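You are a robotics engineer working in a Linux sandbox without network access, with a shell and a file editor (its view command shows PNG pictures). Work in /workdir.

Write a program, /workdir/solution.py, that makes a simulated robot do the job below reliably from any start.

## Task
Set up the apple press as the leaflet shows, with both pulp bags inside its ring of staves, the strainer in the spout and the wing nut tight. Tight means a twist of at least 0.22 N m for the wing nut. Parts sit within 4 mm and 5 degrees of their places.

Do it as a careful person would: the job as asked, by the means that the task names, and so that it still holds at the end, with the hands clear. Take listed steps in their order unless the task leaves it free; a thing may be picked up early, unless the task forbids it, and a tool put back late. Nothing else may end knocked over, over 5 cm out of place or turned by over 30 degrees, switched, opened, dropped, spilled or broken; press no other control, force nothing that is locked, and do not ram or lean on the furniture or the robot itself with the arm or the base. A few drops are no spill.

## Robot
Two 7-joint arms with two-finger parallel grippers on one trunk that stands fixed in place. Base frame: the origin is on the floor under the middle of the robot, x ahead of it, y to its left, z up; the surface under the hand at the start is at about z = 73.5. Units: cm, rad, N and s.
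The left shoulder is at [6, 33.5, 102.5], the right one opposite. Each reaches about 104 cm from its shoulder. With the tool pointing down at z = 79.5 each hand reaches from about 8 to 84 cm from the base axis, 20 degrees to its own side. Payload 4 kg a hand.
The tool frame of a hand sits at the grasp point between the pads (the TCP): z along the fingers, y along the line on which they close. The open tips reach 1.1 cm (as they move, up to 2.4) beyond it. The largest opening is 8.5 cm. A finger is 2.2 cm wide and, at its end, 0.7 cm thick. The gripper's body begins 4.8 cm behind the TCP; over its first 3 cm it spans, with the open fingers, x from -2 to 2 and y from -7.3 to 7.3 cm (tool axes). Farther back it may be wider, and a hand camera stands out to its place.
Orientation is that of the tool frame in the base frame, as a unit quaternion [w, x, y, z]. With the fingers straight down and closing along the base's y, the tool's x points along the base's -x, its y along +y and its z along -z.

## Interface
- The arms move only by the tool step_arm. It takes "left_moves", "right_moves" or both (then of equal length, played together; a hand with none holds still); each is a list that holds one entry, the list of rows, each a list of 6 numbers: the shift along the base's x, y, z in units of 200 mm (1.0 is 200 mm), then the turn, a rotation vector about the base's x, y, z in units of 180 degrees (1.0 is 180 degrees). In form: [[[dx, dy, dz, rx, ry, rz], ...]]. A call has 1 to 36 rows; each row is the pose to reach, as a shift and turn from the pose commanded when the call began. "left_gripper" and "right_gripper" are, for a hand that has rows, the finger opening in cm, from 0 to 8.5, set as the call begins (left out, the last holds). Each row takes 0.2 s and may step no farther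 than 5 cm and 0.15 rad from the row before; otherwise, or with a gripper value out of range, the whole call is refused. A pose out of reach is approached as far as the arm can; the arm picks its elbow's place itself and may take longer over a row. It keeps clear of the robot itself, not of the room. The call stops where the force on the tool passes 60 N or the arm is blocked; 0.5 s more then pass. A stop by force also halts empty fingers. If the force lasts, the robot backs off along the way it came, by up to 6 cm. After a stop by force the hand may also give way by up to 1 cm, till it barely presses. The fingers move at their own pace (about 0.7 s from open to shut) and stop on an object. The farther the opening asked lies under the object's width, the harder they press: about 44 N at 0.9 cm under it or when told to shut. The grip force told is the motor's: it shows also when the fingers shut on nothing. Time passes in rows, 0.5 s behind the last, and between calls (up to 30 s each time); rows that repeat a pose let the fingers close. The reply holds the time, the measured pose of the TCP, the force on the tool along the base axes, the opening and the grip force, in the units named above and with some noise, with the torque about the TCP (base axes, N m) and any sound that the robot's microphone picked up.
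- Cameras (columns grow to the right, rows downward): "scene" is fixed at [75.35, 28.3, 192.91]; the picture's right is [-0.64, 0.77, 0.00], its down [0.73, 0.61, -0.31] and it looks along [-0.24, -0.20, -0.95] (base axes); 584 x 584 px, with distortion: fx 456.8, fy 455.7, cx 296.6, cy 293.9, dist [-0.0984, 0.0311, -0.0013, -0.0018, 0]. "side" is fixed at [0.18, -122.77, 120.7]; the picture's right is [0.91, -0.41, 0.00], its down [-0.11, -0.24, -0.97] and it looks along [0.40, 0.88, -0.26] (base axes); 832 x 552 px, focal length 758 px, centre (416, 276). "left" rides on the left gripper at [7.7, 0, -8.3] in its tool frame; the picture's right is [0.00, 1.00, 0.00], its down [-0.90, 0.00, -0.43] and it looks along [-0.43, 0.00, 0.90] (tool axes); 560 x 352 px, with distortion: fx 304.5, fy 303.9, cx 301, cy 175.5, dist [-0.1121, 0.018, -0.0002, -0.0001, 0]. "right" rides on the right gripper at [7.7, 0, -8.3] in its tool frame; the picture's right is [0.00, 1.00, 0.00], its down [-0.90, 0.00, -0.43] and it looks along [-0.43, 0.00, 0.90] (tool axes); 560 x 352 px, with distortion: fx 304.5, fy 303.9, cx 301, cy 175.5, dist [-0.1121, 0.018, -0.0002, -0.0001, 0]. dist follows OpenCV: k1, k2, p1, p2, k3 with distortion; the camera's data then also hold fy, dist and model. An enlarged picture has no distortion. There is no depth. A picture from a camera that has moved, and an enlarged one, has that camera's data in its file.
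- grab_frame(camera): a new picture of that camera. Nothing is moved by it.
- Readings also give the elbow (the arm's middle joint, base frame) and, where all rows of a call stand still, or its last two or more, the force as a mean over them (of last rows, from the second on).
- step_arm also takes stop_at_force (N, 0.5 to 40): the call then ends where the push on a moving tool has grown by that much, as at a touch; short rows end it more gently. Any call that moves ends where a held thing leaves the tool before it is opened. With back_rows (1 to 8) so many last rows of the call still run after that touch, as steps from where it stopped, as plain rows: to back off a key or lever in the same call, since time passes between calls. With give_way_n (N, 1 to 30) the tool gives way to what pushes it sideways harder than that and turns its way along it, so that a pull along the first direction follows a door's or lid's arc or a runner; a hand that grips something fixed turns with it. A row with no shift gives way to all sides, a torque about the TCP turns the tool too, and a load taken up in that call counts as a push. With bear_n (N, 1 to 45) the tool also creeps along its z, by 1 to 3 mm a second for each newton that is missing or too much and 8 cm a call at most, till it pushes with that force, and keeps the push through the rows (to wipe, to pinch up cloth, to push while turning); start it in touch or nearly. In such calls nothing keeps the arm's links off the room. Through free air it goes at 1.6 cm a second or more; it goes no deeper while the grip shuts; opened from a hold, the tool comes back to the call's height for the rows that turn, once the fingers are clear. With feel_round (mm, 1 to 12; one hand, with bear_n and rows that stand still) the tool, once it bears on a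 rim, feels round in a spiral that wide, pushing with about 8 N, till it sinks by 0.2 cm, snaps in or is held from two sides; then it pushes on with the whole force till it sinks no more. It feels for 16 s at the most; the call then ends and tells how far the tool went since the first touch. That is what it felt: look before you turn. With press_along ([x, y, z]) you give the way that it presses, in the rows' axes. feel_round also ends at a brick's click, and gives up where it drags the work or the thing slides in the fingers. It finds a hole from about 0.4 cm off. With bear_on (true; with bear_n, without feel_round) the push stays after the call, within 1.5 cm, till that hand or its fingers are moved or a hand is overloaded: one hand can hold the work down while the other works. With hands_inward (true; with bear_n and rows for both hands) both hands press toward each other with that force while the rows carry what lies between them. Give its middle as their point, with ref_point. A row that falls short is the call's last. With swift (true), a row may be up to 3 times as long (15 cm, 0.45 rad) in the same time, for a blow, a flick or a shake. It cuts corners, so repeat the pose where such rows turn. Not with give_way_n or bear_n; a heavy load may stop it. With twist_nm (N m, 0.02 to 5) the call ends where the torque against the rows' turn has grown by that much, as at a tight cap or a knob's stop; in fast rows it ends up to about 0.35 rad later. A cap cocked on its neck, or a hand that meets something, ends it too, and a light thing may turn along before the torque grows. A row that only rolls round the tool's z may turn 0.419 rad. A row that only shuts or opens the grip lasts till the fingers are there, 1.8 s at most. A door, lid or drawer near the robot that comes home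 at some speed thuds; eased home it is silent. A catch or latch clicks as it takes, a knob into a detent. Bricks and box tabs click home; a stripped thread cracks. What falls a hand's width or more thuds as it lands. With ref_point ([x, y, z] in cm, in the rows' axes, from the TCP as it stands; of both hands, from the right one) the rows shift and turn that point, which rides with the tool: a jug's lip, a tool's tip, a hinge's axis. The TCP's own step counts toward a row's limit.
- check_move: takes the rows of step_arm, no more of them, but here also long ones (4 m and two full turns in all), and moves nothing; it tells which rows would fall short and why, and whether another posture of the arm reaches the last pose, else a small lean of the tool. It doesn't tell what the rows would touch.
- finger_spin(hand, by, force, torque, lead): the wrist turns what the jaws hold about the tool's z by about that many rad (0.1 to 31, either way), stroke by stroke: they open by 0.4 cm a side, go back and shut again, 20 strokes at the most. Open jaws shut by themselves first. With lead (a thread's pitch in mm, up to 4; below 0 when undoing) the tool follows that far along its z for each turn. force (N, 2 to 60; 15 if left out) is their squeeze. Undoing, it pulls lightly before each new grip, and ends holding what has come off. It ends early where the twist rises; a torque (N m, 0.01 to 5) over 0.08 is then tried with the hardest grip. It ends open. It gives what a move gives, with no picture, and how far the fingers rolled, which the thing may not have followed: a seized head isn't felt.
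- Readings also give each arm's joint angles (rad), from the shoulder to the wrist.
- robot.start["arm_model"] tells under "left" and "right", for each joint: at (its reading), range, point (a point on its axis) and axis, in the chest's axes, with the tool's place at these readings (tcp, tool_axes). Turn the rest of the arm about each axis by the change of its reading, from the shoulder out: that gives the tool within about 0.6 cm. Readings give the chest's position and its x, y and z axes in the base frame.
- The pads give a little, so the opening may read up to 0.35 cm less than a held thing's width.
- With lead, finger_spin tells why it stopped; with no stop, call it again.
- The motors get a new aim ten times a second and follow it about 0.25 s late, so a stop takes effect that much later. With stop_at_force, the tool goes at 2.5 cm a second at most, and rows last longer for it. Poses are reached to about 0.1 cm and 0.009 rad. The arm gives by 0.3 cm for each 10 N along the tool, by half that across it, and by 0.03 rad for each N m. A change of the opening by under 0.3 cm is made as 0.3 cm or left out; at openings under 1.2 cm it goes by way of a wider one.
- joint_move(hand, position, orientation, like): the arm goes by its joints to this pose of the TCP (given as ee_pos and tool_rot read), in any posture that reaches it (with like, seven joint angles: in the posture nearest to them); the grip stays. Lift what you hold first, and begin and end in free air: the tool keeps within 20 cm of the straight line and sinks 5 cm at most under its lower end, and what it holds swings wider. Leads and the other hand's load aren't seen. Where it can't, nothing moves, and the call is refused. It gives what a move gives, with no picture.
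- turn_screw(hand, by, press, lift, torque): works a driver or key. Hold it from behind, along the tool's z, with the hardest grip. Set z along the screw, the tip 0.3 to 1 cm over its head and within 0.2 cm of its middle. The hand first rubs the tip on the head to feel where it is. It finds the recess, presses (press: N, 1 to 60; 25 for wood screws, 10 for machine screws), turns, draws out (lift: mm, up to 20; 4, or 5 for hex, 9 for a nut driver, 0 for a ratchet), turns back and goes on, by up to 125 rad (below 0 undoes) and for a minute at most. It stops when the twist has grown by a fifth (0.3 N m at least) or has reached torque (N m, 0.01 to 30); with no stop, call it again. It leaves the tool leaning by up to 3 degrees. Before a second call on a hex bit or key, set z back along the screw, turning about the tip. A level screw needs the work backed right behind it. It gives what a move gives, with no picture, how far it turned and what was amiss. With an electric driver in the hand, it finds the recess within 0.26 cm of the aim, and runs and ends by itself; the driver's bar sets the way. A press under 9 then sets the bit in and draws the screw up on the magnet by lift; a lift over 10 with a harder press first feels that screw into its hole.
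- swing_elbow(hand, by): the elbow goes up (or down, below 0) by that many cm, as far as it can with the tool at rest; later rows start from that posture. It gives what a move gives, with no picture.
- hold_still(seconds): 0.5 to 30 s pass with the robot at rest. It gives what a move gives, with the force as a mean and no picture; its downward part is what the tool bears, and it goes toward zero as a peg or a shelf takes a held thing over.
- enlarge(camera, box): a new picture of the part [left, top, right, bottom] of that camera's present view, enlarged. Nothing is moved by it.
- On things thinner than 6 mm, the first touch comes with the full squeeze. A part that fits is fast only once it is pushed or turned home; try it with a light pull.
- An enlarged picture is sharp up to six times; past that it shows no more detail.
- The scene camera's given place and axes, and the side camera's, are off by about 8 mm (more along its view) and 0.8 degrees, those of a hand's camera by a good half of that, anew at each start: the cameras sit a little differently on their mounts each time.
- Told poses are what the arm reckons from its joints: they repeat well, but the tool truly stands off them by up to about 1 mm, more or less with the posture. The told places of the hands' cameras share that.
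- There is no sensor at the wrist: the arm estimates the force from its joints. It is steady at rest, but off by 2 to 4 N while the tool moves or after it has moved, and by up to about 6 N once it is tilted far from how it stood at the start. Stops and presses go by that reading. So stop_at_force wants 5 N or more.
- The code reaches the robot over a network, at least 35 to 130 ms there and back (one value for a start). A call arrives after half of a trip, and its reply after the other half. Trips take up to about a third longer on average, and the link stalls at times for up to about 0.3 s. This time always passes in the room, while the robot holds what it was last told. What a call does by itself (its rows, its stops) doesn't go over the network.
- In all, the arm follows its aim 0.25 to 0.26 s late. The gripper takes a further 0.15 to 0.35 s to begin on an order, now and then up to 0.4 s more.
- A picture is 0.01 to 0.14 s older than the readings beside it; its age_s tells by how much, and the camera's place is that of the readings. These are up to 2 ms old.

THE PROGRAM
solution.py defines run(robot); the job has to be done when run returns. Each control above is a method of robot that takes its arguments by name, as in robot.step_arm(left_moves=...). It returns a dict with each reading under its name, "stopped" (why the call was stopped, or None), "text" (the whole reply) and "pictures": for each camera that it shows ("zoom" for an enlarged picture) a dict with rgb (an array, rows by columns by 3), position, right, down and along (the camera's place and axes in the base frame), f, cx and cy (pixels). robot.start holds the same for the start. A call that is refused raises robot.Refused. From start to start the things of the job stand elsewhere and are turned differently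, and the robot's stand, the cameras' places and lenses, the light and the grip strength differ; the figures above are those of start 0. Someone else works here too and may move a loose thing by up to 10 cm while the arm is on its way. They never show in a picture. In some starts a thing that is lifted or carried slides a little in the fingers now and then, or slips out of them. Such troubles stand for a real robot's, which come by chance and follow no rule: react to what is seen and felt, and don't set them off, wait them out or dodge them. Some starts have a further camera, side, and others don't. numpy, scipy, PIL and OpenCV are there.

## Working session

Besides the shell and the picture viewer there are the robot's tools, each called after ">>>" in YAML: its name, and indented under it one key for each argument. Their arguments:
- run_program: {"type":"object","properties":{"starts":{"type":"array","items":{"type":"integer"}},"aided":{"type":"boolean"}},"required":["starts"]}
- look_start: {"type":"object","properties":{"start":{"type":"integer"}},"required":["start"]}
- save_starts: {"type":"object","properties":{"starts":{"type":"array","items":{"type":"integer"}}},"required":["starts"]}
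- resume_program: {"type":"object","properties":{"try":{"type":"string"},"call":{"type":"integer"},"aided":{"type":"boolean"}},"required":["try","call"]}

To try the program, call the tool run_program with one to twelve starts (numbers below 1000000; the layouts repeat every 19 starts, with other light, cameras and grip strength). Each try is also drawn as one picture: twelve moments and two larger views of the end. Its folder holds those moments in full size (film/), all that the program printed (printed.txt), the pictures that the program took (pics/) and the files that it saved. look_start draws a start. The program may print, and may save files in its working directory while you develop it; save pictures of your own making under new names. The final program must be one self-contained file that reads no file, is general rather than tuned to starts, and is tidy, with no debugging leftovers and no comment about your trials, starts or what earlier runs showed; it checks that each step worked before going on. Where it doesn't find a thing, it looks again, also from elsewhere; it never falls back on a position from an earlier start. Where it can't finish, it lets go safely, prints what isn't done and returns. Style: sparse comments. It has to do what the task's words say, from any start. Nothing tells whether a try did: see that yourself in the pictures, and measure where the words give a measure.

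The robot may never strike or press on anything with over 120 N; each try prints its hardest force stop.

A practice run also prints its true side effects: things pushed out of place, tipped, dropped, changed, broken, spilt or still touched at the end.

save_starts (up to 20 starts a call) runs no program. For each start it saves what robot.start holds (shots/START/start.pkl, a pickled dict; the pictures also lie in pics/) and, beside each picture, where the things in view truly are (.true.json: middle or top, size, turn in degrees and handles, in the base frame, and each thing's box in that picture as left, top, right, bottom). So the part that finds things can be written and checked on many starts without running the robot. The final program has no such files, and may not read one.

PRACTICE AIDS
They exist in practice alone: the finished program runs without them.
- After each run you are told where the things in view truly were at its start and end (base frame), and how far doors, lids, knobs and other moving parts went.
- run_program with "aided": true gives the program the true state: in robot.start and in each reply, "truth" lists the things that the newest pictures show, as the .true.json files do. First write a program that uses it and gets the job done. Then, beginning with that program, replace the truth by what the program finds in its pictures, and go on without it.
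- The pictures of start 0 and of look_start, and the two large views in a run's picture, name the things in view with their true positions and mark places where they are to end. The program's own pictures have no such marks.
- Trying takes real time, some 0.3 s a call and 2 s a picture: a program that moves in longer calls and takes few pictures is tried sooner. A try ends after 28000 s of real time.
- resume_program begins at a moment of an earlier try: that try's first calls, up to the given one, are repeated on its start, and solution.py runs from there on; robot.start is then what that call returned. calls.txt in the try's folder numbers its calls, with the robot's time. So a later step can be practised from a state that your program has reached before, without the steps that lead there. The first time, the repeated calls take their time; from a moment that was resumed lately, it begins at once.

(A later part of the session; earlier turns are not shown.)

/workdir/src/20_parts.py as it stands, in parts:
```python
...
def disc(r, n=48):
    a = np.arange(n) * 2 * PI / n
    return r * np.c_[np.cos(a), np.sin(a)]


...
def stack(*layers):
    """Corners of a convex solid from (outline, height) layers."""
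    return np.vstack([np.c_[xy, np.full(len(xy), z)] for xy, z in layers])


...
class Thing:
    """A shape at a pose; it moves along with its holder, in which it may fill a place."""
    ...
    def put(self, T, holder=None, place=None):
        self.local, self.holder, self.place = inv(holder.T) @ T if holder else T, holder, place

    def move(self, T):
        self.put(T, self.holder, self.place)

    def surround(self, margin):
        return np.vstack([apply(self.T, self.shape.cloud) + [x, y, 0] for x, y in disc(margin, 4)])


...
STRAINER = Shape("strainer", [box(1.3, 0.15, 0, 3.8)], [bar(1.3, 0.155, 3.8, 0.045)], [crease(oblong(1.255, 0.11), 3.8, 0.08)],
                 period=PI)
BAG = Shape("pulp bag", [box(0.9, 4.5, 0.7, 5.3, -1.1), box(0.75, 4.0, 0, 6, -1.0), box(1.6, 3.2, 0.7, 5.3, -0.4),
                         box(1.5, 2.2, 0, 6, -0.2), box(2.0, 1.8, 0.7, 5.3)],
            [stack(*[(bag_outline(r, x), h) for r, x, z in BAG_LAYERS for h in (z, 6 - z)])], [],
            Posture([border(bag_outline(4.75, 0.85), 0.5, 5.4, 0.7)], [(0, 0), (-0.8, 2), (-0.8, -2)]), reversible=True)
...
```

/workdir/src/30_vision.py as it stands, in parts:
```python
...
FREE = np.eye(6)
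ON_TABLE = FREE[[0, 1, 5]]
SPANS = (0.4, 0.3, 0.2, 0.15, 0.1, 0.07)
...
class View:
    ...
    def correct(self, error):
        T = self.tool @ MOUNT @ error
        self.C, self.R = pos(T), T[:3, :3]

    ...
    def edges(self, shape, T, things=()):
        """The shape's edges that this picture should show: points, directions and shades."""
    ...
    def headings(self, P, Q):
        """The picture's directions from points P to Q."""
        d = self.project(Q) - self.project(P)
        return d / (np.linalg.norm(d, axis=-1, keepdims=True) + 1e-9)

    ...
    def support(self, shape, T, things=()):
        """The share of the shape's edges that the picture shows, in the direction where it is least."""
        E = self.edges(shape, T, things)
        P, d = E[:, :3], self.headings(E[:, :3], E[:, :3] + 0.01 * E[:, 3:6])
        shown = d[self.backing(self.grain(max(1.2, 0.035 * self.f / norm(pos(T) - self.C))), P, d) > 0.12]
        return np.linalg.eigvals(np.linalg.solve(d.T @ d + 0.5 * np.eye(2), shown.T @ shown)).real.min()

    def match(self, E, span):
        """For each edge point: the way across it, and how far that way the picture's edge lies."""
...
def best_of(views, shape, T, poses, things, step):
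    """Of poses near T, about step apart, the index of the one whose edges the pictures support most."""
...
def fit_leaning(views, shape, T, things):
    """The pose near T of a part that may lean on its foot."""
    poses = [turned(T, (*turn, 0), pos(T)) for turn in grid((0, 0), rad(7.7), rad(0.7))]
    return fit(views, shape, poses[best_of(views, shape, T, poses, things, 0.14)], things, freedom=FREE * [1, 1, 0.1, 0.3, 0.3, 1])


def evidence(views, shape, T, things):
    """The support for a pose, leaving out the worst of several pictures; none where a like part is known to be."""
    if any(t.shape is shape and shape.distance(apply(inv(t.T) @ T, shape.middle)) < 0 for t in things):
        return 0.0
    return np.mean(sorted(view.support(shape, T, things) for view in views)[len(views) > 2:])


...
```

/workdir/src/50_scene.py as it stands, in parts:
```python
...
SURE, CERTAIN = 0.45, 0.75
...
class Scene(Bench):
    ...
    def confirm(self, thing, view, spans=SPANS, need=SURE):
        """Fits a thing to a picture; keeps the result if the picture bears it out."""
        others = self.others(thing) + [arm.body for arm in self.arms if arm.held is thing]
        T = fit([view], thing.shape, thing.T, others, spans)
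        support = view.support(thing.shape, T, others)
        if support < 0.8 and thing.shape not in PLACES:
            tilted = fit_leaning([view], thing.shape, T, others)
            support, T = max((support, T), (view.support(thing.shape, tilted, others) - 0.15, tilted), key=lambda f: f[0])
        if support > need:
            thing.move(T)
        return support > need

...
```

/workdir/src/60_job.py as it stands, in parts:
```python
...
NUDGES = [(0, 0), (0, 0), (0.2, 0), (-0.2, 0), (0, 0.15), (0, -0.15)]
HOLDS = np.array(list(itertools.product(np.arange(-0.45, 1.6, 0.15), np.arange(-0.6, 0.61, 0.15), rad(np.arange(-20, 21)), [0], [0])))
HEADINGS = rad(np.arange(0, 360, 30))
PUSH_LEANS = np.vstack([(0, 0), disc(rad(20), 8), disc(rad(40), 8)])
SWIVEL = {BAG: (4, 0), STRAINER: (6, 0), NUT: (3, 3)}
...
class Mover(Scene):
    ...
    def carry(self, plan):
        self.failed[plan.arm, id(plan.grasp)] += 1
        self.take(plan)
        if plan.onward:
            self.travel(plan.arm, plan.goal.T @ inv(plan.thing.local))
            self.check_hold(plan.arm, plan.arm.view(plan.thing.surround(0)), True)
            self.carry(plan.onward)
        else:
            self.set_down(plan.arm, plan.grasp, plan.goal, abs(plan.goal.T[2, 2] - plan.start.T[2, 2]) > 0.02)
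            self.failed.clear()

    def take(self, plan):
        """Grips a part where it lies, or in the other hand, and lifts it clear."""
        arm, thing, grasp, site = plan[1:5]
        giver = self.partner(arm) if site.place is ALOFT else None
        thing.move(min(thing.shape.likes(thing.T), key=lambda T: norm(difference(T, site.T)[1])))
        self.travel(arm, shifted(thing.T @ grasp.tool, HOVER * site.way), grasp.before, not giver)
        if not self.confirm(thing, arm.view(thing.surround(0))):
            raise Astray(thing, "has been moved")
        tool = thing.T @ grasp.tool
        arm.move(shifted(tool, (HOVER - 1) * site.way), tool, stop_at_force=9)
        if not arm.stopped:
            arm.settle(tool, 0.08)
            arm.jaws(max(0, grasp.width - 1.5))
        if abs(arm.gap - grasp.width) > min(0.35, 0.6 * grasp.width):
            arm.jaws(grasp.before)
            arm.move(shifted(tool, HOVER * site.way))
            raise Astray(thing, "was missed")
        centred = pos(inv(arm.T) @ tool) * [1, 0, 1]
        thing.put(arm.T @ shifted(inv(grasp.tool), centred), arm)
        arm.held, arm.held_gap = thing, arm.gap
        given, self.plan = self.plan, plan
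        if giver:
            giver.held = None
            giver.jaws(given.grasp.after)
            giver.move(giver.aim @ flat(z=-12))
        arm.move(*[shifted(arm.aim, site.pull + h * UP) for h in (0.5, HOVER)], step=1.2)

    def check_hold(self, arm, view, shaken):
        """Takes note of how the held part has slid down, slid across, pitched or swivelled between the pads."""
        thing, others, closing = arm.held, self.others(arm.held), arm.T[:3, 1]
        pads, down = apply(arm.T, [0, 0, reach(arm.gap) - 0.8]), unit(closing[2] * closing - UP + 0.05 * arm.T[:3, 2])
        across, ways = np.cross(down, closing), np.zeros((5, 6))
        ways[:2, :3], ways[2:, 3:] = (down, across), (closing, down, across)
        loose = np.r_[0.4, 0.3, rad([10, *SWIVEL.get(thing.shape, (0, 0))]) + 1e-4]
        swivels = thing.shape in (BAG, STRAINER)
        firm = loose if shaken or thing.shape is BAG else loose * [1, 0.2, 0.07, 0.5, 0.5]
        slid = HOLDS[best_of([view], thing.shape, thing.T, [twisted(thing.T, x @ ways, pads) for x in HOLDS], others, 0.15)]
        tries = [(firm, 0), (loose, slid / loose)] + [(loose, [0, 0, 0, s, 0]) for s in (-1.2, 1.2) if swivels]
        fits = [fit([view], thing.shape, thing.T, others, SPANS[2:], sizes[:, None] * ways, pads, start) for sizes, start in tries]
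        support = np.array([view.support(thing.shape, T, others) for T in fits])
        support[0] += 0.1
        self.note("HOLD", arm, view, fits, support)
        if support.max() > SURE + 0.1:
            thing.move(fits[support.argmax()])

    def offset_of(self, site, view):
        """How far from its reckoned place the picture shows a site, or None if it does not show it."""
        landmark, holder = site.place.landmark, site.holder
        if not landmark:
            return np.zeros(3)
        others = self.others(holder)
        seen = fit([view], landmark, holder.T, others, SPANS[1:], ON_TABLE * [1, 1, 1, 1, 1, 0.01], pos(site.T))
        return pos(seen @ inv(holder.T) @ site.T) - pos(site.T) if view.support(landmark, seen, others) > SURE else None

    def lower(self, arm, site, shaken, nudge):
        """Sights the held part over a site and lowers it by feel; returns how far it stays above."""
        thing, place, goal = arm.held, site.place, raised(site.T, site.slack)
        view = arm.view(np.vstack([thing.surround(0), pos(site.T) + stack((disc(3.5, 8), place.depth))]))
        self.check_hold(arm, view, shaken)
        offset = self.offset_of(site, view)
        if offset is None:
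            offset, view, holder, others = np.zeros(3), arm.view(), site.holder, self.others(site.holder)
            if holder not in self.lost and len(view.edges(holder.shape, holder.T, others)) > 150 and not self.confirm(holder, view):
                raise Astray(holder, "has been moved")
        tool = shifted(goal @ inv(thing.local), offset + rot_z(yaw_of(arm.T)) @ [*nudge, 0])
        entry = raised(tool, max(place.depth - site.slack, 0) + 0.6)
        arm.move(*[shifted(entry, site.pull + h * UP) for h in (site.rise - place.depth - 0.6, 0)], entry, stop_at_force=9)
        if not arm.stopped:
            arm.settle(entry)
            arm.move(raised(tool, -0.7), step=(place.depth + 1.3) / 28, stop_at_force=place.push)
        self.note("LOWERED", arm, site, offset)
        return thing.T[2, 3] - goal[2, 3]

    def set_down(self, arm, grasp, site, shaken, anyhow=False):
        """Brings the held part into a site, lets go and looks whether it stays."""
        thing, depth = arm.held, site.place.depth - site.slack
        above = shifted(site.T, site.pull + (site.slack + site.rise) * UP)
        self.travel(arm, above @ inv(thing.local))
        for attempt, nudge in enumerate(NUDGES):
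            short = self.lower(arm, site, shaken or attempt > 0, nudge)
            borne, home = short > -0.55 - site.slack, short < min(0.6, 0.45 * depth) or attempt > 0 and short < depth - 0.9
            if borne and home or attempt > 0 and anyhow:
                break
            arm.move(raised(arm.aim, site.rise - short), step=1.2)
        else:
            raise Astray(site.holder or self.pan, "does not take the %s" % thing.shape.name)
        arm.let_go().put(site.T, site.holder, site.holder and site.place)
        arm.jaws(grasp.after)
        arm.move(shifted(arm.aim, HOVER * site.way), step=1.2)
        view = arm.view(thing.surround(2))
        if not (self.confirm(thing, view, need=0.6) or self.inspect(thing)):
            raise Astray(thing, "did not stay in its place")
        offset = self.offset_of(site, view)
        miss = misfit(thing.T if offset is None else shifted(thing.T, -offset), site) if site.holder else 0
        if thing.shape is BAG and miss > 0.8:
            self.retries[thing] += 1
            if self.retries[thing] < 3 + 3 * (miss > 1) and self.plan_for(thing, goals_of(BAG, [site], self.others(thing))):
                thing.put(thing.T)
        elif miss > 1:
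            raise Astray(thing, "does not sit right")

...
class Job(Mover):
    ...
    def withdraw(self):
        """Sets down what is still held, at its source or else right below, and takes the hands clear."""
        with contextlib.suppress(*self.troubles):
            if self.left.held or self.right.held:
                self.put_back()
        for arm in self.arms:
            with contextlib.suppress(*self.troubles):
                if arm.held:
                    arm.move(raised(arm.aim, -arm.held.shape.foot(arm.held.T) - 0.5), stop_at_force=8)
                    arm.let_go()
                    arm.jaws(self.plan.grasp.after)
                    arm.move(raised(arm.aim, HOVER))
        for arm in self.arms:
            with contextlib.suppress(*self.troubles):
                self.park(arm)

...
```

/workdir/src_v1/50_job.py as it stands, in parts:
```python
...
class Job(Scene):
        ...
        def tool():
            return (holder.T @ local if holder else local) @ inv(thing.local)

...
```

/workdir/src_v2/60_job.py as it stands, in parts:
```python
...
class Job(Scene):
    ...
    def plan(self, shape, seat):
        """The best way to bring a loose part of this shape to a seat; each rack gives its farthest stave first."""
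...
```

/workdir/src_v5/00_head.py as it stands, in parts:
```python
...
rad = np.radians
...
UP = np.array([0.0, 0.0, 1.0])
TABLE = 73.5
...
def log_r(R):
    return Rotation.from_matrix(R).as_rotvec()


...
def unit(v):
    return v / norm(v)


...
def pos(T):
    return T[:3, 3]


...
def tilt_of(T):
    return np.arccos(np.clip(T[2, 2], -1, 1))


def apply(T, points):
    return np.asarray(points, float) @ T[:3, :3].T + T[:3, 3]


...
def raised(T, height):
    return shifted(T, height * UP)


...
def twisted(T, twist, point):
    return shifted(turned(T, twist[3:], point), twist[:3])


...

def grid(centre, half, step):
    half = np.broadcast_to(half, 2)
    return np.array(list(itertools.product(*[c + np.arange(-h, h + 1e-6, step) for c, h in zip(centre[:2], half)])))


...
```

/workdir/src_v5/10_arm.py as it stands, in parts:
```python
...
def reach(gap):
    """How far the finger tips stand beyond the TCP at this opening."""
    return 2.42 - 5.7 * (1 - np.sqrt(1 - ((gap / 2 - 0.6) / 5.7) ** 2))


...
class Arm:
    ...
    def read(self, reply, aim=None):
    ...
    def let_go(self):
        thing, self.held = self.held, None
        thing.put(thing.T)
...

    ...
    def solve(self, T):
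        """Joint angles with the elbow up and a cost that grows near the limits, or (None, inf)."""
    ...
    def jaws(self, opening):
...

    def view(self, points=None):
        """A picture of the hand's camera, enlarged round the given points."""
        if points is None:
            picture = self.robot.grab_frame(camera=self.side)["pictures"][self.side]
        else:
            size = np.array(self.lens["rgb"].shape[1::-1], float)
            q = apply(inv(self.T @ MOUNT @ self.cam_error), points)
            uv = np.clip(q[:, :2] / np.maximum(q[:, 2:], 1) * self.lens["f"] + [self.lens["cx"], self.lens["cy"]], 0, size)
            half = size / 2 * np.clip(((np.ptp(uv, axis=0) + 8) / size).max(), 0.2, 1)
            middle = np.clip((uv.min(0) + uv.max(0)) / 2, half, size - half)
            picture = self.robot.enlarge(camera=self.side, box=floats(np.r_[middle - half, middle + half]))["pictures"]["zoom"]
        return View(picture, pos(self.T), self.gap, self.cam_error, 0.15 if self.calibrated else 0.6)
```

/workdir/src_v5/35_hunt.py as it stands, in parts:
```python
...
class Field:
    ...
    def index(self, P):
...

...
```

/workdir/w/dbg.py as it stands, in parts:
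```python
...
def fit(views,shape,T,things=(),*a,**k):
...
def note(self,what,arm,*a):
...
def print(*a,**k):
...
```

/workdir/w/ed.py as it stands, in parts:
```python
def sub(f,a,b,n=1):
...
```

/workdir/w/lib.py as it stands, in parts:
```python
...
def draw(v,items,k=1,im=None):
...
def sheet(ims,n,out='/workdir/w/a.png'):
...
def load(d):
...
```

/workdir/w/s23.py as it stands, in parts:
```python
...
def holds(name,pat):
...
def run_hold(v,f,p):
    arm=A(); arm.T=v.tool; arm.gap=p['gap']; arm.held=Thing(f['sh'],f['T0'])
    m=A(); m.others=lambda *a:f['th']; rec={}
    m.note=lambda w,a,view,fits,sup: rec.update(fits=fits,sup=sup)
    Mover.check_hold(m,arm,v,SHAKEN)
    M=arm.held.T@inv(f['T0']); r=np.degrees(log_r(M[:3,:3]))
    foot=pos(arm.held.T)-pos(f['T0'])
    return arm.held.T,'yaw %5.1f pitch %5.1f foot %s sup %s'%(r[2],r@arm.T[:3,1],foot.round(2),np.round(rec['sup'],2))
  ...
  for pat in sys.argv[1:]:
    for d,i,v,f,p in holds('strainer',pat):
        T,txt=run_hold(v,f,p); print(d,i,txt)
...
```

View /workdir/w/a.png

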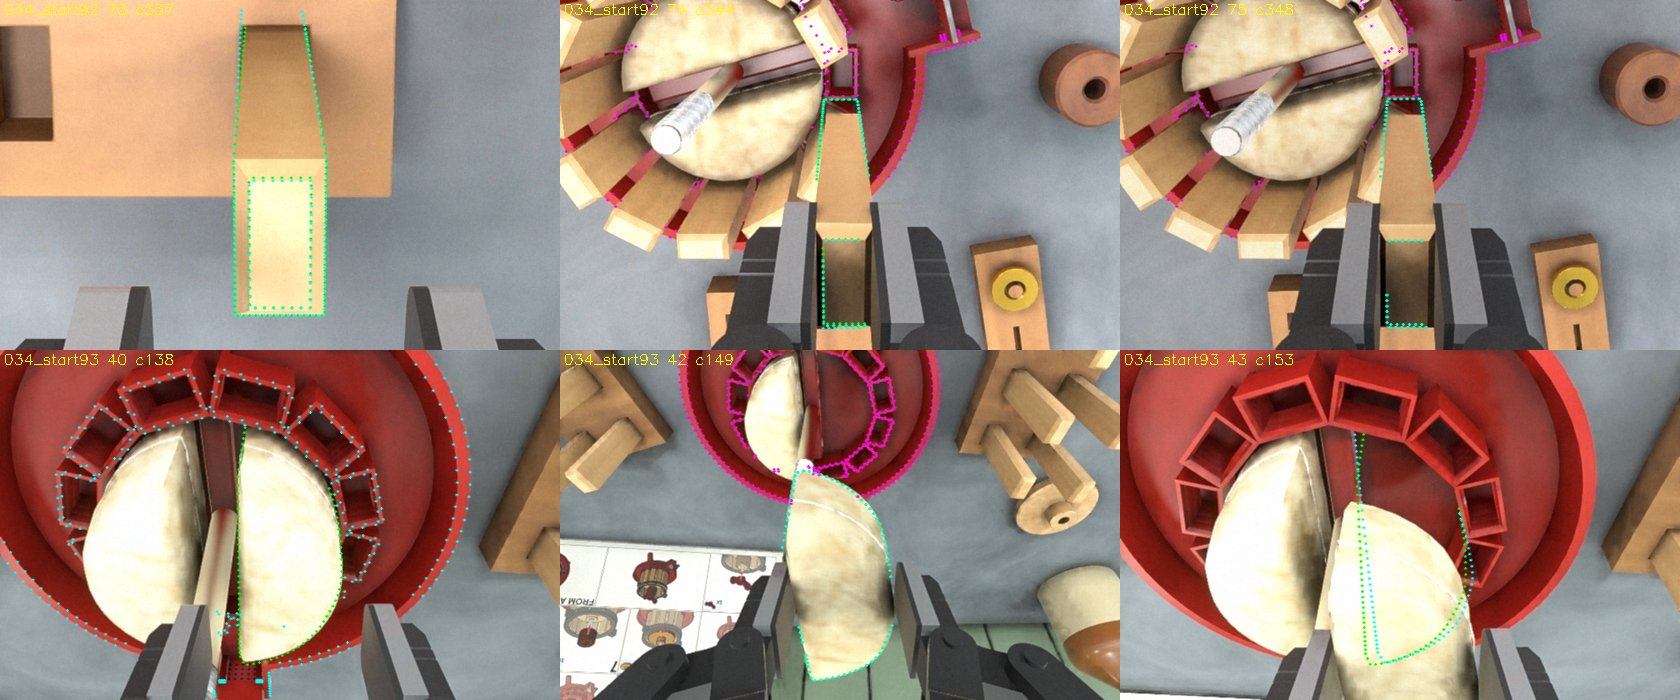

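```bash
cd /workdir; f(){ sed 's/ q \[[^]]*\]//; s/  */ /g' | cut -c1-${1:-170}; }; awk '{c=substr($1,2)+0; if(c>=136&&c<=153)print}' runs/034_start93/log.txt | f
```

```text
[136] step l 2 {'left_gripper': 4.25} t337 [56.83 19.17 85.31] g 4.27 F [ 0.4 0.4 -1.8] M [ 0.01 -0.03 -0.04] 
[137] step l 6 t339 [56.81 19.13 90.29] g 4.27 F [ 0.5 0.3 -1.9] M [ 0.02 0. -0.14] 
[138] fit pulp bag pics [40] (59.81 19.21 78.50 y84.8 t0.0) moved [0.3 0.13 0. ] [ 0. 0. -3.6] sup 0.96
[138] fit pan pics [40] (59.42 16.26 73.50 y-1.6 t0.0) moved [-0. 0.03 0. ] [ 0. 0. -0.03] sup 0.91
[138] MARK c138
[138] PLAN pulp bag left cost 5.3 w 3.9 g 21 table (57.14 19.45 84.82 y174.8 t20.0) pull [0. 0.] -> pan (56.82 19.15 84.82 y178.4 t20.0) slack 0
[139] step l 9 t342 [ 56.84 19.14 100.27] g 4.27 F [ 0.1 0.5 -1. ] M [ 0.1 0. -0.11] 
[140] join l t344 [57.16 19.46 99.87] g 4.27 F [ 0.4 0.3 -1.4] M [ 0.15 -0.01 -0.09] 
[141] step l 9 t346 [57.12 19.45 89.83] g 4.27 F [-0.2 0.5 -1.2] M [-0.01 -0.07 -0.11] 
[142] fit pulp bag pics [41] (59.91 19.21 78.50 y84.5 t0.0) moved [0.1 0. 0. ] [ 0. 0. -0.31] sup 0.75
[142] fit pulp bag pics [41] (59.68 19.21 78.51 y83.9 t4.8) moved [-0.22 -0. 0.01] [-0.51 0.61 -0.62] sup 0.97
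[143] step l 4 {'stop_at_force': 9} t349 [57.55 19.4 85.04] g 4.27 F [ 0.4 0.6 -0.9] M [ 0.08 0.01 -0.02] 
[144] step l 2 {'left_gripper': 2.4} t350 [57.55 19.4 85.08] g 4.13 F [ 0.8 0.5 -1. ] M [ 0.05 0.02 -0.04] 
[145] step l 6 t352 [57.55 19.48 90.07] g 4.13 F [ 1.3 0. -2.6] M [ 0.11 0.17 -0.04] 
[146] step l 13 t356 [ 57.52 19.46 105.07] g 4.13 F [ 0.4 0.4 -3.6] M [-0.01 -0.07 0. ] 
[147] join l t358 [ 56.84 19.16 103.33] g 4.13 F [ 0.2 0.7 -2.8] M [-0.01 -0.08 -0.03] 
[148] step l 3 t359 [ 56.83 19.14 100.9 ] g 4.13 F [ 1.1 -0.8 -2. ] M [0.27 0.18 0.01] 
[149] fit pulp bag pics [42] (59.37 19.05 94.60 y88.4 t0.1) moved [-0.12 0.02 0.07] [-0.01 -0.18 0.3 ] sup 0.90
[149] fit pulp bag pics [42] (59.36 19.05 94.60 y88.4 t0.1) moved [-0.13 0.02 0.08] [-0.01 -0.16 0.31] sup 0.90
[149] fit pulp bag pics [42] (59.37 19.05 94.60 y88.4 t0.1) moved [-0.12 0.02 0.07] [-0.01 -0.17 0.3 ] sup 0.90
[149] fit pulp bag pics [42] (59.40 19.06 94.58 y88.6 t0.2) moved [-0.09 0.02 0.06] [-0.02 -0.31 0.44] sup 0.90
[149] HOLD pulp bag pic 42 [1. 0.9 0.9 0.9] (dz0.07 x-0.14 p-0.2 y0.3) 
[149] fit pan pics [42] (59.40 16.27 73.50 y-1.6 t0.0) moved [-0.03 0.04 0. ] [ 0. 0. -0.03] sup 0.90
[150] step l 9 {'stop_at_force': 9} t366 [56.94 19.17 87.65] g 4.13 F [ 0.6 -0.4 -2.1] M [0.16 0.12 0.06] 
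[151] step l 30 {'stop_at_force': 13} t372 [56.93 19.21 85.2 ] g 4.13 F [-0.4 0.1 0. ] M [ 0.15 0.08 -0.17] stopped in row 27 (left hand): the force on the tool changed b
[151] LOWERED pulp bag short 0.40 offset [-0.02 0.04 0. ]
[152] step l 6 t373 [56.91 19.21 90.19] g 4.13 F [ 0.4 0.9 -3.8] M [-0.02 -0.09 -0.06] 
[153] fit pulp bag pics [43] (59.45 19.25 78.50 y85.6 t0.0) moved [-0.05 0.17 0. ] [ 0. 0. -2.82] sup 0.03
[153] fit pulp bag pics [43] (59.01 18.93 78.54 y88.6 t10.3) moved [-0.44 -0.32 0.04] [-8.39 3.24 2.88] sup 0.05
```

```bash
cd /workdir/w; cat > s24.py <<'E'
from s23 import *
C=[c for c in holds('strainer','034_start96') if c[1] in (29,35,54,70)]+list(holds('strainer','034_start9[0-3]'))+list(holds('strainer','023_start6[158]'))
def sharp(v,shape,T,things):
    E=v.edges(shape,T,things); P=E[:,:3]; d=v.headings(P,P+.01*E[:,3:6])
    m,off,found=v.match(E,.07); shown=d[found&(abs(off)<.025)]
    return np.linalg.eigvals(np.linalg.solve(d.T @ d + 0.5 * np.eye(2), shown.T @ shown)).real.min()
ims=[]
for d,i,v,f,p in C:
    T0=f['T0']; tool=v.tool; closing=tool[:3,1]; th=f['th']
    pads,down=apply(tool,[0,0,reach(p['gap'])-.8]),unit(closing[2]*closing-UP+.05*tool[:3,2])
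    across,ways=np.cross(down,closing),np.zeros((5,6)); ways[:2,:3],ways[2:,3:]=(down,across),(closing,down,across)
    G=np.array(list(itertools.product(np.arange(-.3,.31,.15),np.arange(-.45,.46,.1),rad(np.arange(-8,9,1.5)),rad(np.arange(-12,13,2)),[0])))
    loose=np.r_[.4,.3,rad([10,6,0])+1e-4]; out=[]
    for step in (.15,.08):
        x=G[best_of([v],STRAINER,T0,[twisted(T0,x@ways,pads) for x in G],th,step)]
        T=fit([v],STRAINER,T0,th,SPANS[3:],loose[:,None]*ways,pads,x/loose); r=np.degrees(log_r(T[:3,:3]@T0[:3,:3].T))
        out.append('yaw %.1f p %.1f sup %.2f sharp %.2f'%(r[2],r@closing,v.support(STRAINER,T,th),sharp(v,STRAINER,T,th)))
    print(d,i,'firm sup %.2f sharp %.2f'%(v.support(STRAINER,f['T'],th),sharp(v,STRAINER,f['T'],th)),'|',' | '.join(out))
    ims.append(draw(v,[(STRAINER,T)]))
sheet([ims[k] for k in (0,1,4,5,8,9)],3)
E
python s24.py
```

```text
034_start96 29 firm sup 0.85 sharp 0.25 | yaw 6.6 p -0.9 sup 0.92 sharp 0.92 | yaw 6.6 p -0.9 sup 0.92 sharp 0.92
034_start96 35 firm sup 0.87 sharp 0.24 | yaw 6.9 p -0.5 sup 0.92 sharp 0.92 | yaw 6.9 p -0.5 sup 0.92 sharp 0.92
034_start96 54 firm sup 0.70 sharp 0.32 | yaw 3.3 p -4.0 sup 0.90 sharp 0.07 | yaw 3.3 p -4.0 sup 0.90 sharp 0.07
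034_start96 70 firm sup 0.80 sharp 0.48 | yaw 1.5 p -5.5 sup 0.97 sharp 0.59 | yaw 1.5 p -5.5 sup 0.97 sharp 0.59
034_start90 29 firm sup 0.79 sharp 0.88 | yaw 0.4 p -0.6 sup 0.92 sharp 0.92 | yaw 0.4 p -0.6 sup 0.92 sharp 0.92
034_start91 29 firm sup 0.67 sharp 0.48 | yaw -0.2 p -1.4 sup 0.93 sharp 0.00 | yaw -0.2 p -1.4 sup 0.93 sharp 0.00
034_start92 29 firm sup 0.80 sharp 0.79 | yaw 0.5 p -1.1 sup 0.93 sharp 0.80 | yaw 0.5 p -1.1 sup 0.93 sharp 0.80
034_start93 29 firm sup 0.74 sharp 0.78 | yaw 0.0 p -0.9 sup 0.82 sharp 0.94 | yaw 0.0 p -0.9 sup 0.82 sharp 0.94
023_start61 29 firm sup 0.47 sharp 0.19 | yaw 0.1 p -1.3 sup 0.93 sharp 0.72 | yaw 0.1 p -1.3 sup 0.93 sharp 0.72
023_start65 29 firm sup 0.59 sharp 0.47 | yaw -0.3 p -1.1 sup 0.63 sharp 0.63 | yaw -0.3 p -1.1 sup 0.63 sharp 0.63
023_start68 29 firm sup 0.66 sharp 0.80 | yaw 0.2 p -0.6 sup 0.66 sharp 0.92 | yaw 0.2 p -0.6 sup 0.66 sharp 0.92
```

View /workdir/w/a.png

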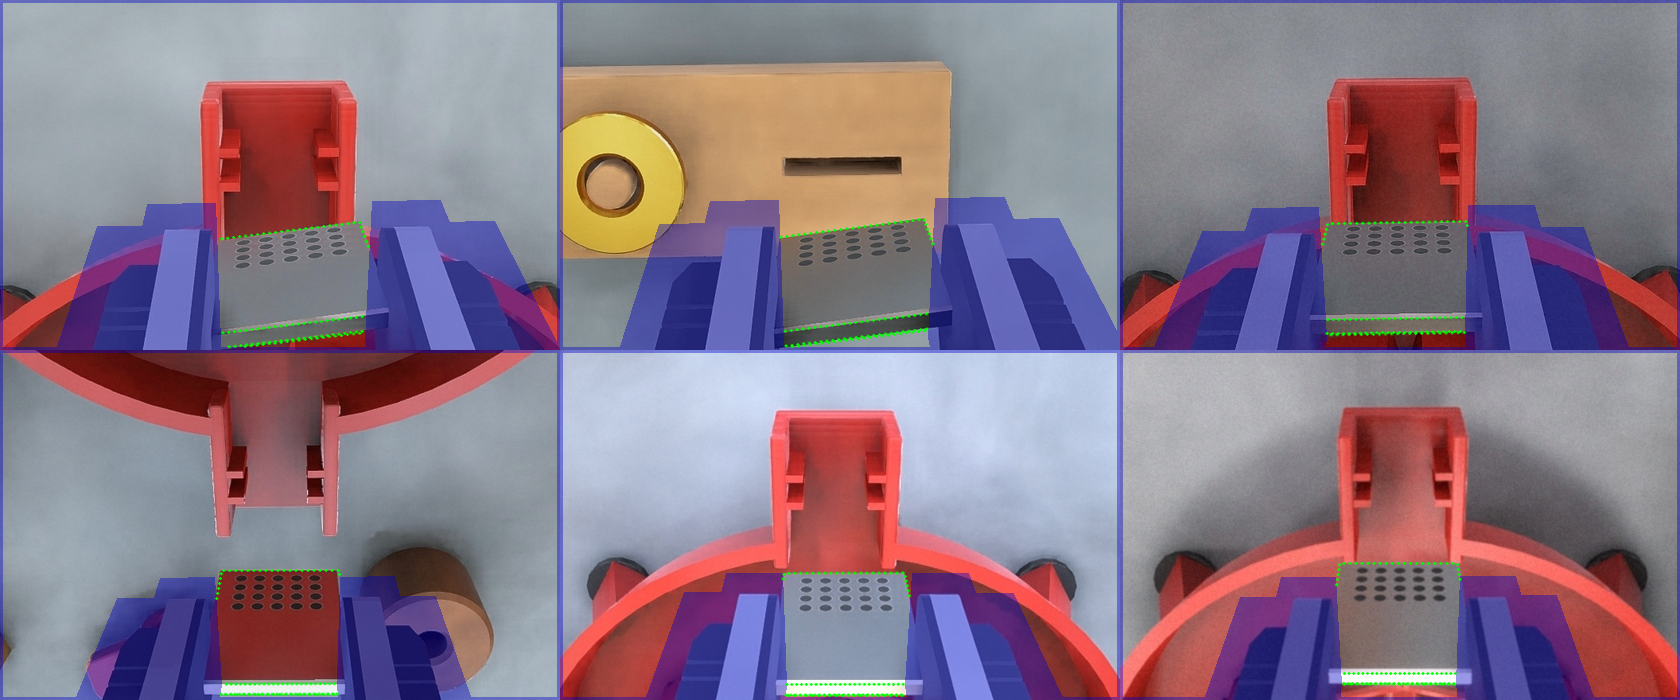

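```bash
cd /workdir/w; cat > /tmp/e.py <<'E'
from ed import sub
import re
s=open('/workdir/src/60_job.py').read()
a=s.index('    def check_hold('); b=s.index('    def offset_of(')
s=s[:a]+'''    def check_hold(self, arm, points, shaken):
        """Sights the held part from two heights, so that no edge behind it misleads; returns the lower picture."""
        low = arm.aim
        arm.move(raised(low, 3))
        upper = arm.view(arm.held.surround(1))
        arm.move(low)
        view = arm.view(points)
        upper.tool = view.tool
        upper.correct(arm.cam_error)
        self.refit_held(arm, [upper, view], shaken)
        return view

    def refit_held(self, arm, views, shaken):
        """Takes note of how the held part has slid down, slid across, pitched or swivelled between the pads."""
        thing, shape, others, closing = arm.held, arm.held.shape, self.others(arm.held), arm.T[:3, 1]
        pads, down = apply(arm.T, [0, 0, reach(arm.gap) - 0.8]), unit(closing[2] * closing - UP + 0.05 * arm.T[:3, 2])
        across, ways = np.cross(down, closing), np.zeros((5, 6))
        ways[:2, :3], ways[2:, 3:] = (down, across), (closing, down, across)
        loose = np.r_[0.4, 0.3, rad([10, *SWIVEL.get(shape, (0, 0))]) + 1e-4]
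        firm = loose if shaken or shape in (BAG, STRAINER) else loose * [1, 0.2, 0.07, 0.5, 0.5]

        def likeliest(moves):
            return moves[best_of(views, shape, thing.T, [twisted(thing.T, x @ ways, pads) for x in moves], others, 0.15)] / loose

        tries = [(firm, likeliest(SKEWS) if shape is STRAINER else 0), (loose, likeliest(SLIDES))]
        tries += [(loose, [0, 0, 0, s, 0]) for s in (-1.2, 1.2) if shape is BAG]
        fits = [fit(views, shape, thing.T, others, SPANS[2:], sizes[:, None] * ways, pads, start) for sizes, start in tries]
        support = np.array([evidence(views, shape, T, others) for T in fits])
        support[0] += 0.1
        self.note("HOLD", arm, views[-1], fits, support)
        if support.max() > SURE + 0.1:
            thing.move(fits[support.argmax()])

'''+s[b:]
open('/workdir/src/60_job.py','w').write(s)
sub(60,'''HOLDS = np.array(list(itertools.product(np.arange(-0.45, 1.6, 0.15), np.arange(-0.6, 0.61, 0.15), rad(np.arange(-20, 21)), [0], [0])))
''','''SLIDES = lattice(np.arange(-0.45, 1.6, 0.15), np.arange(-0.6, 0.61, 0.15), rad(np.arange(-20, 21)), [0], [0])
SKEWS = lattice(np.arange(-0.3, 0.31, 0.15), np.arange(-0.4, 0.41, 0.1), rad(np.arange(-7.5, 8, 1.5)), rad(np.arange(-12, 13, 2)), [0])
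''')
sub(0,'''def grid(centre, half, step):
    half = np.broadcast_to(half, 2)
    return np.array(list(itertools.product(*[c + np.arange(-h, h + 1e-6, step) for c, h in zip(centre[:2], half)])))
''','''def lattice(*axes):
    return np.array(list(itertools.product(*axes)))


def grid(centre, half, step):
    return lattice(*[c + np.arange(-h, h + 1e-6, step) for c, h in zip(centre[:2], np.broadcast_to(half, 2))])
''')
sub(60,"self.check_hold(plan.arm, plan.arm.view(plan.thing.surround(0)), True)","self.check_hold(plan.arm, plan.thing.surround(0), True)")
sub(60,'''        view = arm.view(np.vstack([thing.surround(0), pos(site.T) + stack((disc(3.5, 8), place.depth))]))
        self.check_hold(arm, view, shaken)
''','''        view = self.check_hold(arm, np.vstack([thing.surround(0), pos(site.T) + stack((disc(3.5, 8), place.depth))]), shaken)
''')
sub(60,'''        arm.let_go().put(site.T, site.holder, site.holder and site.place)
        arm.jaws(grasp.after)
''','''        arm.release(grasp.after).put(site.T, site.holder, site.holder and site.place)
''')
sub(60,'''            giver.held = None
            giver.jaws(given.grasp.after)
''','''            giver.held = None
            giver.loosen(given.grasp.after)
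''')
sub(60,'''        arm.release(grasp.after).put(site.T, site.holder, site.holder and site.place)
''','''        arm.let_go().put(site.T, site.holder, site.holder and site.place)
        arm.loosen(grasp.after)
''')
sub(60,"arm.jaws(self.plan.grasp.after)","arm.loosen(self.plan.grasp.after)")
sub(10,'''    def view(self, points=None):''','''    def loosen(self, opening):
        """Opens the jaws this wide, and at any rate wider than the pads give."""
        self.jaws(max(opening, self.gap + 0.4))

    def view(self, points=None):''')
sub(30,'''    return fit(views, shape, poses[best_of(views, shape, T, poses, things, 0.14)], things, freedom=FREE * [1, 1, 0.1, 0.3, 0.3, 1])''',
'''    T = poses[best_of(views, shape, T, poses, things, 0.14)]
    return fit(views, shape, T, things, freedom=FREE * [0.05, 0.05, 0.02, 0.3, 0.3, 1], about=pos(T))''')
sub(50,"T = fit([view], thing.shape, thing.T, others, spans)","T = fit([view], thing.shape, thing.T, others, spans, ON_TABLE[:2] if thing.place and thing.shape is STRAINER else None)")
sub(50,"tilted = fit_leaning([view], thing.shape, T, others)","tilted = fit_leaning([view], thing.shape, thing.T if thing.place else T, others)")
E
PYTHONPATH=. python /tmp/e.py; sed -i 's/Mover.check_hold(m,arm,v,SHAKEN)/Mover.refit_held(m,arm,[v],SHAKEN)/' s23.py; python s23.py '034_*' '023_*' | cut -c1-90
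cat > s25.py <<'E'
from lib import *
import re
for d in sorted(glob.glob('../runs/034_*')+glob.glob('../runs/030_*')):
    o=load(d[8:]); F=o['fits']
    for a,b in zip(F,F[1:]+F[:1]):
        if len(a['pics'])==1 and a['shape'] in('STAVE','STRAINER','BAG','HOOP','NUT') and a['share']<.8 and b['pics']==a['pics'] and b['shape']==a['shape'] and not np.allclose(a['T0'],b['T0']) and a['share']>.3:
            v=o['V'](a['pics'][0]); t=Thing(a['sh'],a['T0']); t.place=abs(a['T0'][2,3]-TABLE)>.3 and a['T0'][2,2]>.99
            m=type('A',(),{})(); m.others=lambda *x:a['th']; m.arms=[]
            ok=Scene.confirm(m,t,v)
            if tilt_of(t.T)>.002 or b['share']-.15>a['share'] or not ok: print(d[8:],a['pics'],a['shape'],'plain %.2f old lean %.2f t%.1f foot %s | new'%(a['share'],b['share'],np.degrees(tilt_of(b['T'])),(pos(b['T'])-pos(a['T0']))[:2].round(2)),ok,'t%.1f'%np.degrees(tilt_of(t.T)),(pos(t.T)-pos(a['T0']))[:2].round(2),'%.2f'%v.support(a['sh'],t.T,a['th']))
E
python s25.py
```

```text
034_start90 29 yaw   0.4 pitch  -0.6 foot [ 0.06 -0.01 -0.01] sup [1.02 0.92]
034_start91 29 yaw  -0.2 pitch  -1.4 foot [-0.19  0.02  0.17] sup [1.03 0.93]
034_start92 29 yaw   0.5 pitch  -1.1 foot [0.07 0.01 0.05] sup [1.03 0.89]
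034_start93 29 yaw   0.0 pitch  -0.9 foot [-0.04  0.    0.03] sup [0.92 0.82]
034_start94 29 yaw   0.0 pitch  -1.1 foot [0.07 0.   0.02] sup [0.92 0.82]
034_start95 29 yaw  -0.3 pitch  -0.6 foot [ 0.04 -0.    0.02] sup [1.04 0.94]
034_start96 29 yaw   6.6 pitch  -0.9 foot [0.13 0.01 0.1 ] sup [1.02 0.92]
034_start96 30 yaw   6.7 pitch  -1.0 foot [0.11 0.01 0.07] sup [1.  0.9]
034_start96 31 yaw   6.7 pitch  -0.5 foot [0.09 0.   0.08] sup [1.02 0.92]
034_start96 32 yaw   6.7 pitch  -0.5 foot [0.09 0.   0.07] sup [1.  0.9]
034_start96 33 yaw   6.6 pitch  -0.4 foot [0.09 0.   0.08] sup [1.  0.9]
034_start96 34 yaw   6.8 pitch  -1.1 foot [0.11 0.01 0.05] sup [1.  0.9]
034_start96 35 yaw   6.9 pitch  -0.5 foot [0.08 0.02 0.05] sup [1.02 0.23]
034_start96 54 yaw   3.2 pitch  -3.9 foot [0.27 0.01 0.14] sup [1.  0.9]
034_start96 56 yaw   3.7 pitch  -4.6 foot [0.32 0.01 0.17] sup [1.06 0.96]
034_start96 58 yaw   4.0 pitch  -0.5 foot [0.03 0.01 0.04] sup [0.91 0.81]
034_start96 59 yaw   3.4 pitch   1.3 foot [-0.09  0.    0.03] sup [1.  0.9]
034_start96 60 yaw   3.4 pitch   1.0 foot [-0.07  0.    0.03] sup [0.99 0.89]
034_start96 61 yaw   3.2 pitch   1.2 foot [-0.08 -0.    0.03] sup [0.94 0.84]
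034_start96 62 yaw  -0.5 pitch  -0.9 foot [-0.07 -0.04  0.03] sup [0.99 0.89]
034_start96 70 yaw   1.5 pitch  -5.5 foot [0.35 0.01 0.01] sup [1.07 0.91]
034_start96 72 yaw   2.8 pitch  -0.9 foot [ 0.02  0.   -0.03] sup [0.96 0.86]
034_start96 74 yaw   2.6 pitch  -1.1 foot [0.04 0.   0.  ] sup [0.9 0.8]
034_start96 76 yaw   2.3 pitch   1.0 foot [-0.09 -0.    0.01] sup [0.91 0.81]
034_start96 78 yaw   1.9 pitch   0.9 foot [-0.09 -0.    0.  ] sup [0.9 0.8]
034_start96 80 yaw   2.8 pitch  -1.0 foot [0.04 0.   0.01] sup [0.96 0.86]
034_start96 96 yaw   0.4 pitch  -5.0 foot [ 0.3   0.01 -0.04] sup [1.01 0.91]
034_start96 98 yaw   1.2 pitch   0.1 foot [-0.03  0.02  0.01] sup [1.06 0.96]
034_start96 100 yaw   1.1 pitch   0.4 foot [-0.05  0.02  0.01] sup [1.05 0.95]
034_start96 102 yaw   1.1 pitch   0.3 foot [-0.05  0.02  0.01] sup [1.05 0.95]
034_start97 29 yaw   0.2 pitch  -1.1 foot [ 0.07 -0.01  0.01] sup [1.04 0.94]
034_start98 43 yaw  -0.5 pitch  -2.8 foot [ 0.2  -0.01  0.07] sup [0.98 0.37]
034_start99 29 yaw   0.3 pitch  -0.8 foot [ 0.06  0.   -0.  ] sup [1.05 0.95]
023_start60 29 yaw   0.1 pitch  -1.0 foot [ 0.06 -0.    0.03] sup [1.05 0.95]
023_start61 29 yaw   0.1 pitch  -1.3 foot [ 0.2  -0.    0.14] sup [1.03 0.93]
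023_start62 29 yaw  -0.2 pitch  -0.9 foot [ 0.01 -0.08  0.04] sup [1.04 0.94]
023_start63 29 yaw   0.3 pitch  -1.0 foot [0.07 0.01 0.01] sup [1.03 0.93]
023_start64 29 yaw   0.5 pitch  -0.8 foot [ 0.02 -0.    0.01] sup [1.05 0.95]
023_start65 29 yaw  -0.5 pitch  -3.1 foot [ 0.2  -0.01  0.02] sup [0.9 0. ]
023_start66 29 yaw  -0.1 pitch  -0.8 foot [0.05 0.01 0.05] sup [0.94 0.84]
023_start67 29 yaw   0.3 pitch  -0.4 foot [ 0.05 -0.    0.01] sup [0.94 0.84]
023_start68 29 yaw   0.2 pitch  -0.5 foot [-0.01 -0.   -0.  ] sup [0.76 0.66]
023_start69 29 yaw   0.3 pitch  -2.7 foot [0.17 0.02 0.  ] sup [0.99 0.84]
030_start71 [0] STAVE plain 0.55 old lean 0.11 t0.0 foot [5.63 0.35] | new True t5.7 [-0. -0.] 0.77
030_start71 [0] STAVE plain 0.55 old lean 0.78 t0.0 foot [ 0.2  -5.23] | new True t5.7 [-0. -0.] 0.77
034_start90 [22] STAVE plain 0.67 old lean 0.83 t0.0 foot [-5.68  4.84] | new True t0.0 [ 0.02 -0.  ] 0.67
034_start90 [30] STRAINER plain 0.72 old lean 0.52 t4.4 foot [-0.01 -0.47] | new True t3.0 [-0.  0.] 0.90
034_start91 [23] STAVE plain 0.66 old lean 0.81 t0.0 foot [0.05 5.24] | new True t0.0 [-0.01  0.05] 0.66
034_start91 [23] STAVE plain 0.69 old lean 0.89 t0.0 foot [-0.08 -5.15] | new True t0.0 [-0.02  0.04] 0.69
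034_start91 [30] STRAINER plain 0.67 old lean 0.98 t3.2 foot [0.11 0.12] | new True t3.1 [0. 0.] 0.95
034_start91 [54] STAVE plain 0.68 old lean 0.92 t0.9 foot [ 0.13 -0.06] | new True t0.6 [0. 0.] 0.93
034_start91 [88] NUT plain 0.66 old lean 0.93 t0.0 foot [0.12 0.06] | new True t0.0 [0.07 0.08] 0.93
034_start91 [102] STRAINER plain 0.51 old lean 0.84 t7.4 foot [0.3 0.1] | new True t3.2 [ 0.03 -0.07] 0.84
034_start92 [73] STAVE plain 0.65 old lean 0.81 t2.4 foot [0.56 0.04] | new True t0.0 [ 0.13 -0.01] 0.65
034_start93 [22] STAVE plain 0.64 old lean 0.92 t0.0 foot [-4.69  5.85] | new True t0.0 [0.01 0.02] 0.63
034_start93 [25] STAVE plain 0.71 old lean 0.86 t0.0 foot [-1.32  5.04] | new True t0.0 [0.01 0.02] 0.69
034_start93 [33] BAG plain 0.75 old lean 0.96 t4.3 foot [-0.2  -0.14] | new True t0.0 [-0.13 -0.08] 0.89
034_start93 [41] BAG plain 0.75 old lean 0.97 t4.8 foot [-0.13  0.  ] | new True t0.0 [0.04 0.01] 0.80
034_start93 [119] NUT plain 0.74 old lean 0.90 t0.0 foot [-0.03  0.05] | new True t0.0 [-0.05  0.02] 0.89
034_start94 [24] STAVE plain 0.69 old lean 0.94 t0.0 foot [-5.79  4.72] | new True t0.0 [ 0.03 -0.  ] 0.68
034_start94 [42] STAVE plain 0.78 old lean 0.89 t1.2 foot [ 0.04 -0.19] | new True t0.2 [-0. -0.] 0.90
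034_start95 [52] STAVE plain 0.73 old lean 0.73 t0.6 foot [-0.13  0.01] | new True t0.8 [-0.  0.] 0.88
034_start96 [53] STRAINER plain 0.73 old lean 0.75 t80.5 foot [0.01 0.07] | new True t91.9 [-0.05 -0.02] 0.74
034_start96 [185] STRAINER plain 0.56 old lean 0.70 t5.0 foot [ 0.18 -0.01] | new True t2.5 [-0.  0.] 0.84
034_start98 [37] STAVE plain 0.67 old lean 0.83 t0.0 foot [-6.42  3.93] | new True t0.0 [0.   0.05] 0.67
034_start98 [37] STAVE plain 0.67 old lean 0.83 t0.0 foot [ 1.14 -5.02] | new True t0.0 [-0.01  0.05] 0.64
034_start98 [72] STAVE plain 0.62 old lean 0.82 t1.9 foot [0.31 0.08] | new True t0.4 [-0.  0.] 0.73
034_start98 [75] STAVE plain 0.66 old lean 0.83 t2.0 foot [0.34 0.09] | new True t0.0 [-0.06  0.04] 0.66
034_start99 [22] STAVE plain 0.71 old lean 0.91 t0.0 foot [-6.9  2.9] | new True t0.0 [-0.01 -0.01] 0.71
034_start99 [25] STAVE plain 0.75 old lean 0.93 t0.0 foot [-0.05 -5.21] | new True t0.0 [-0.   -0.02] 0.75
```

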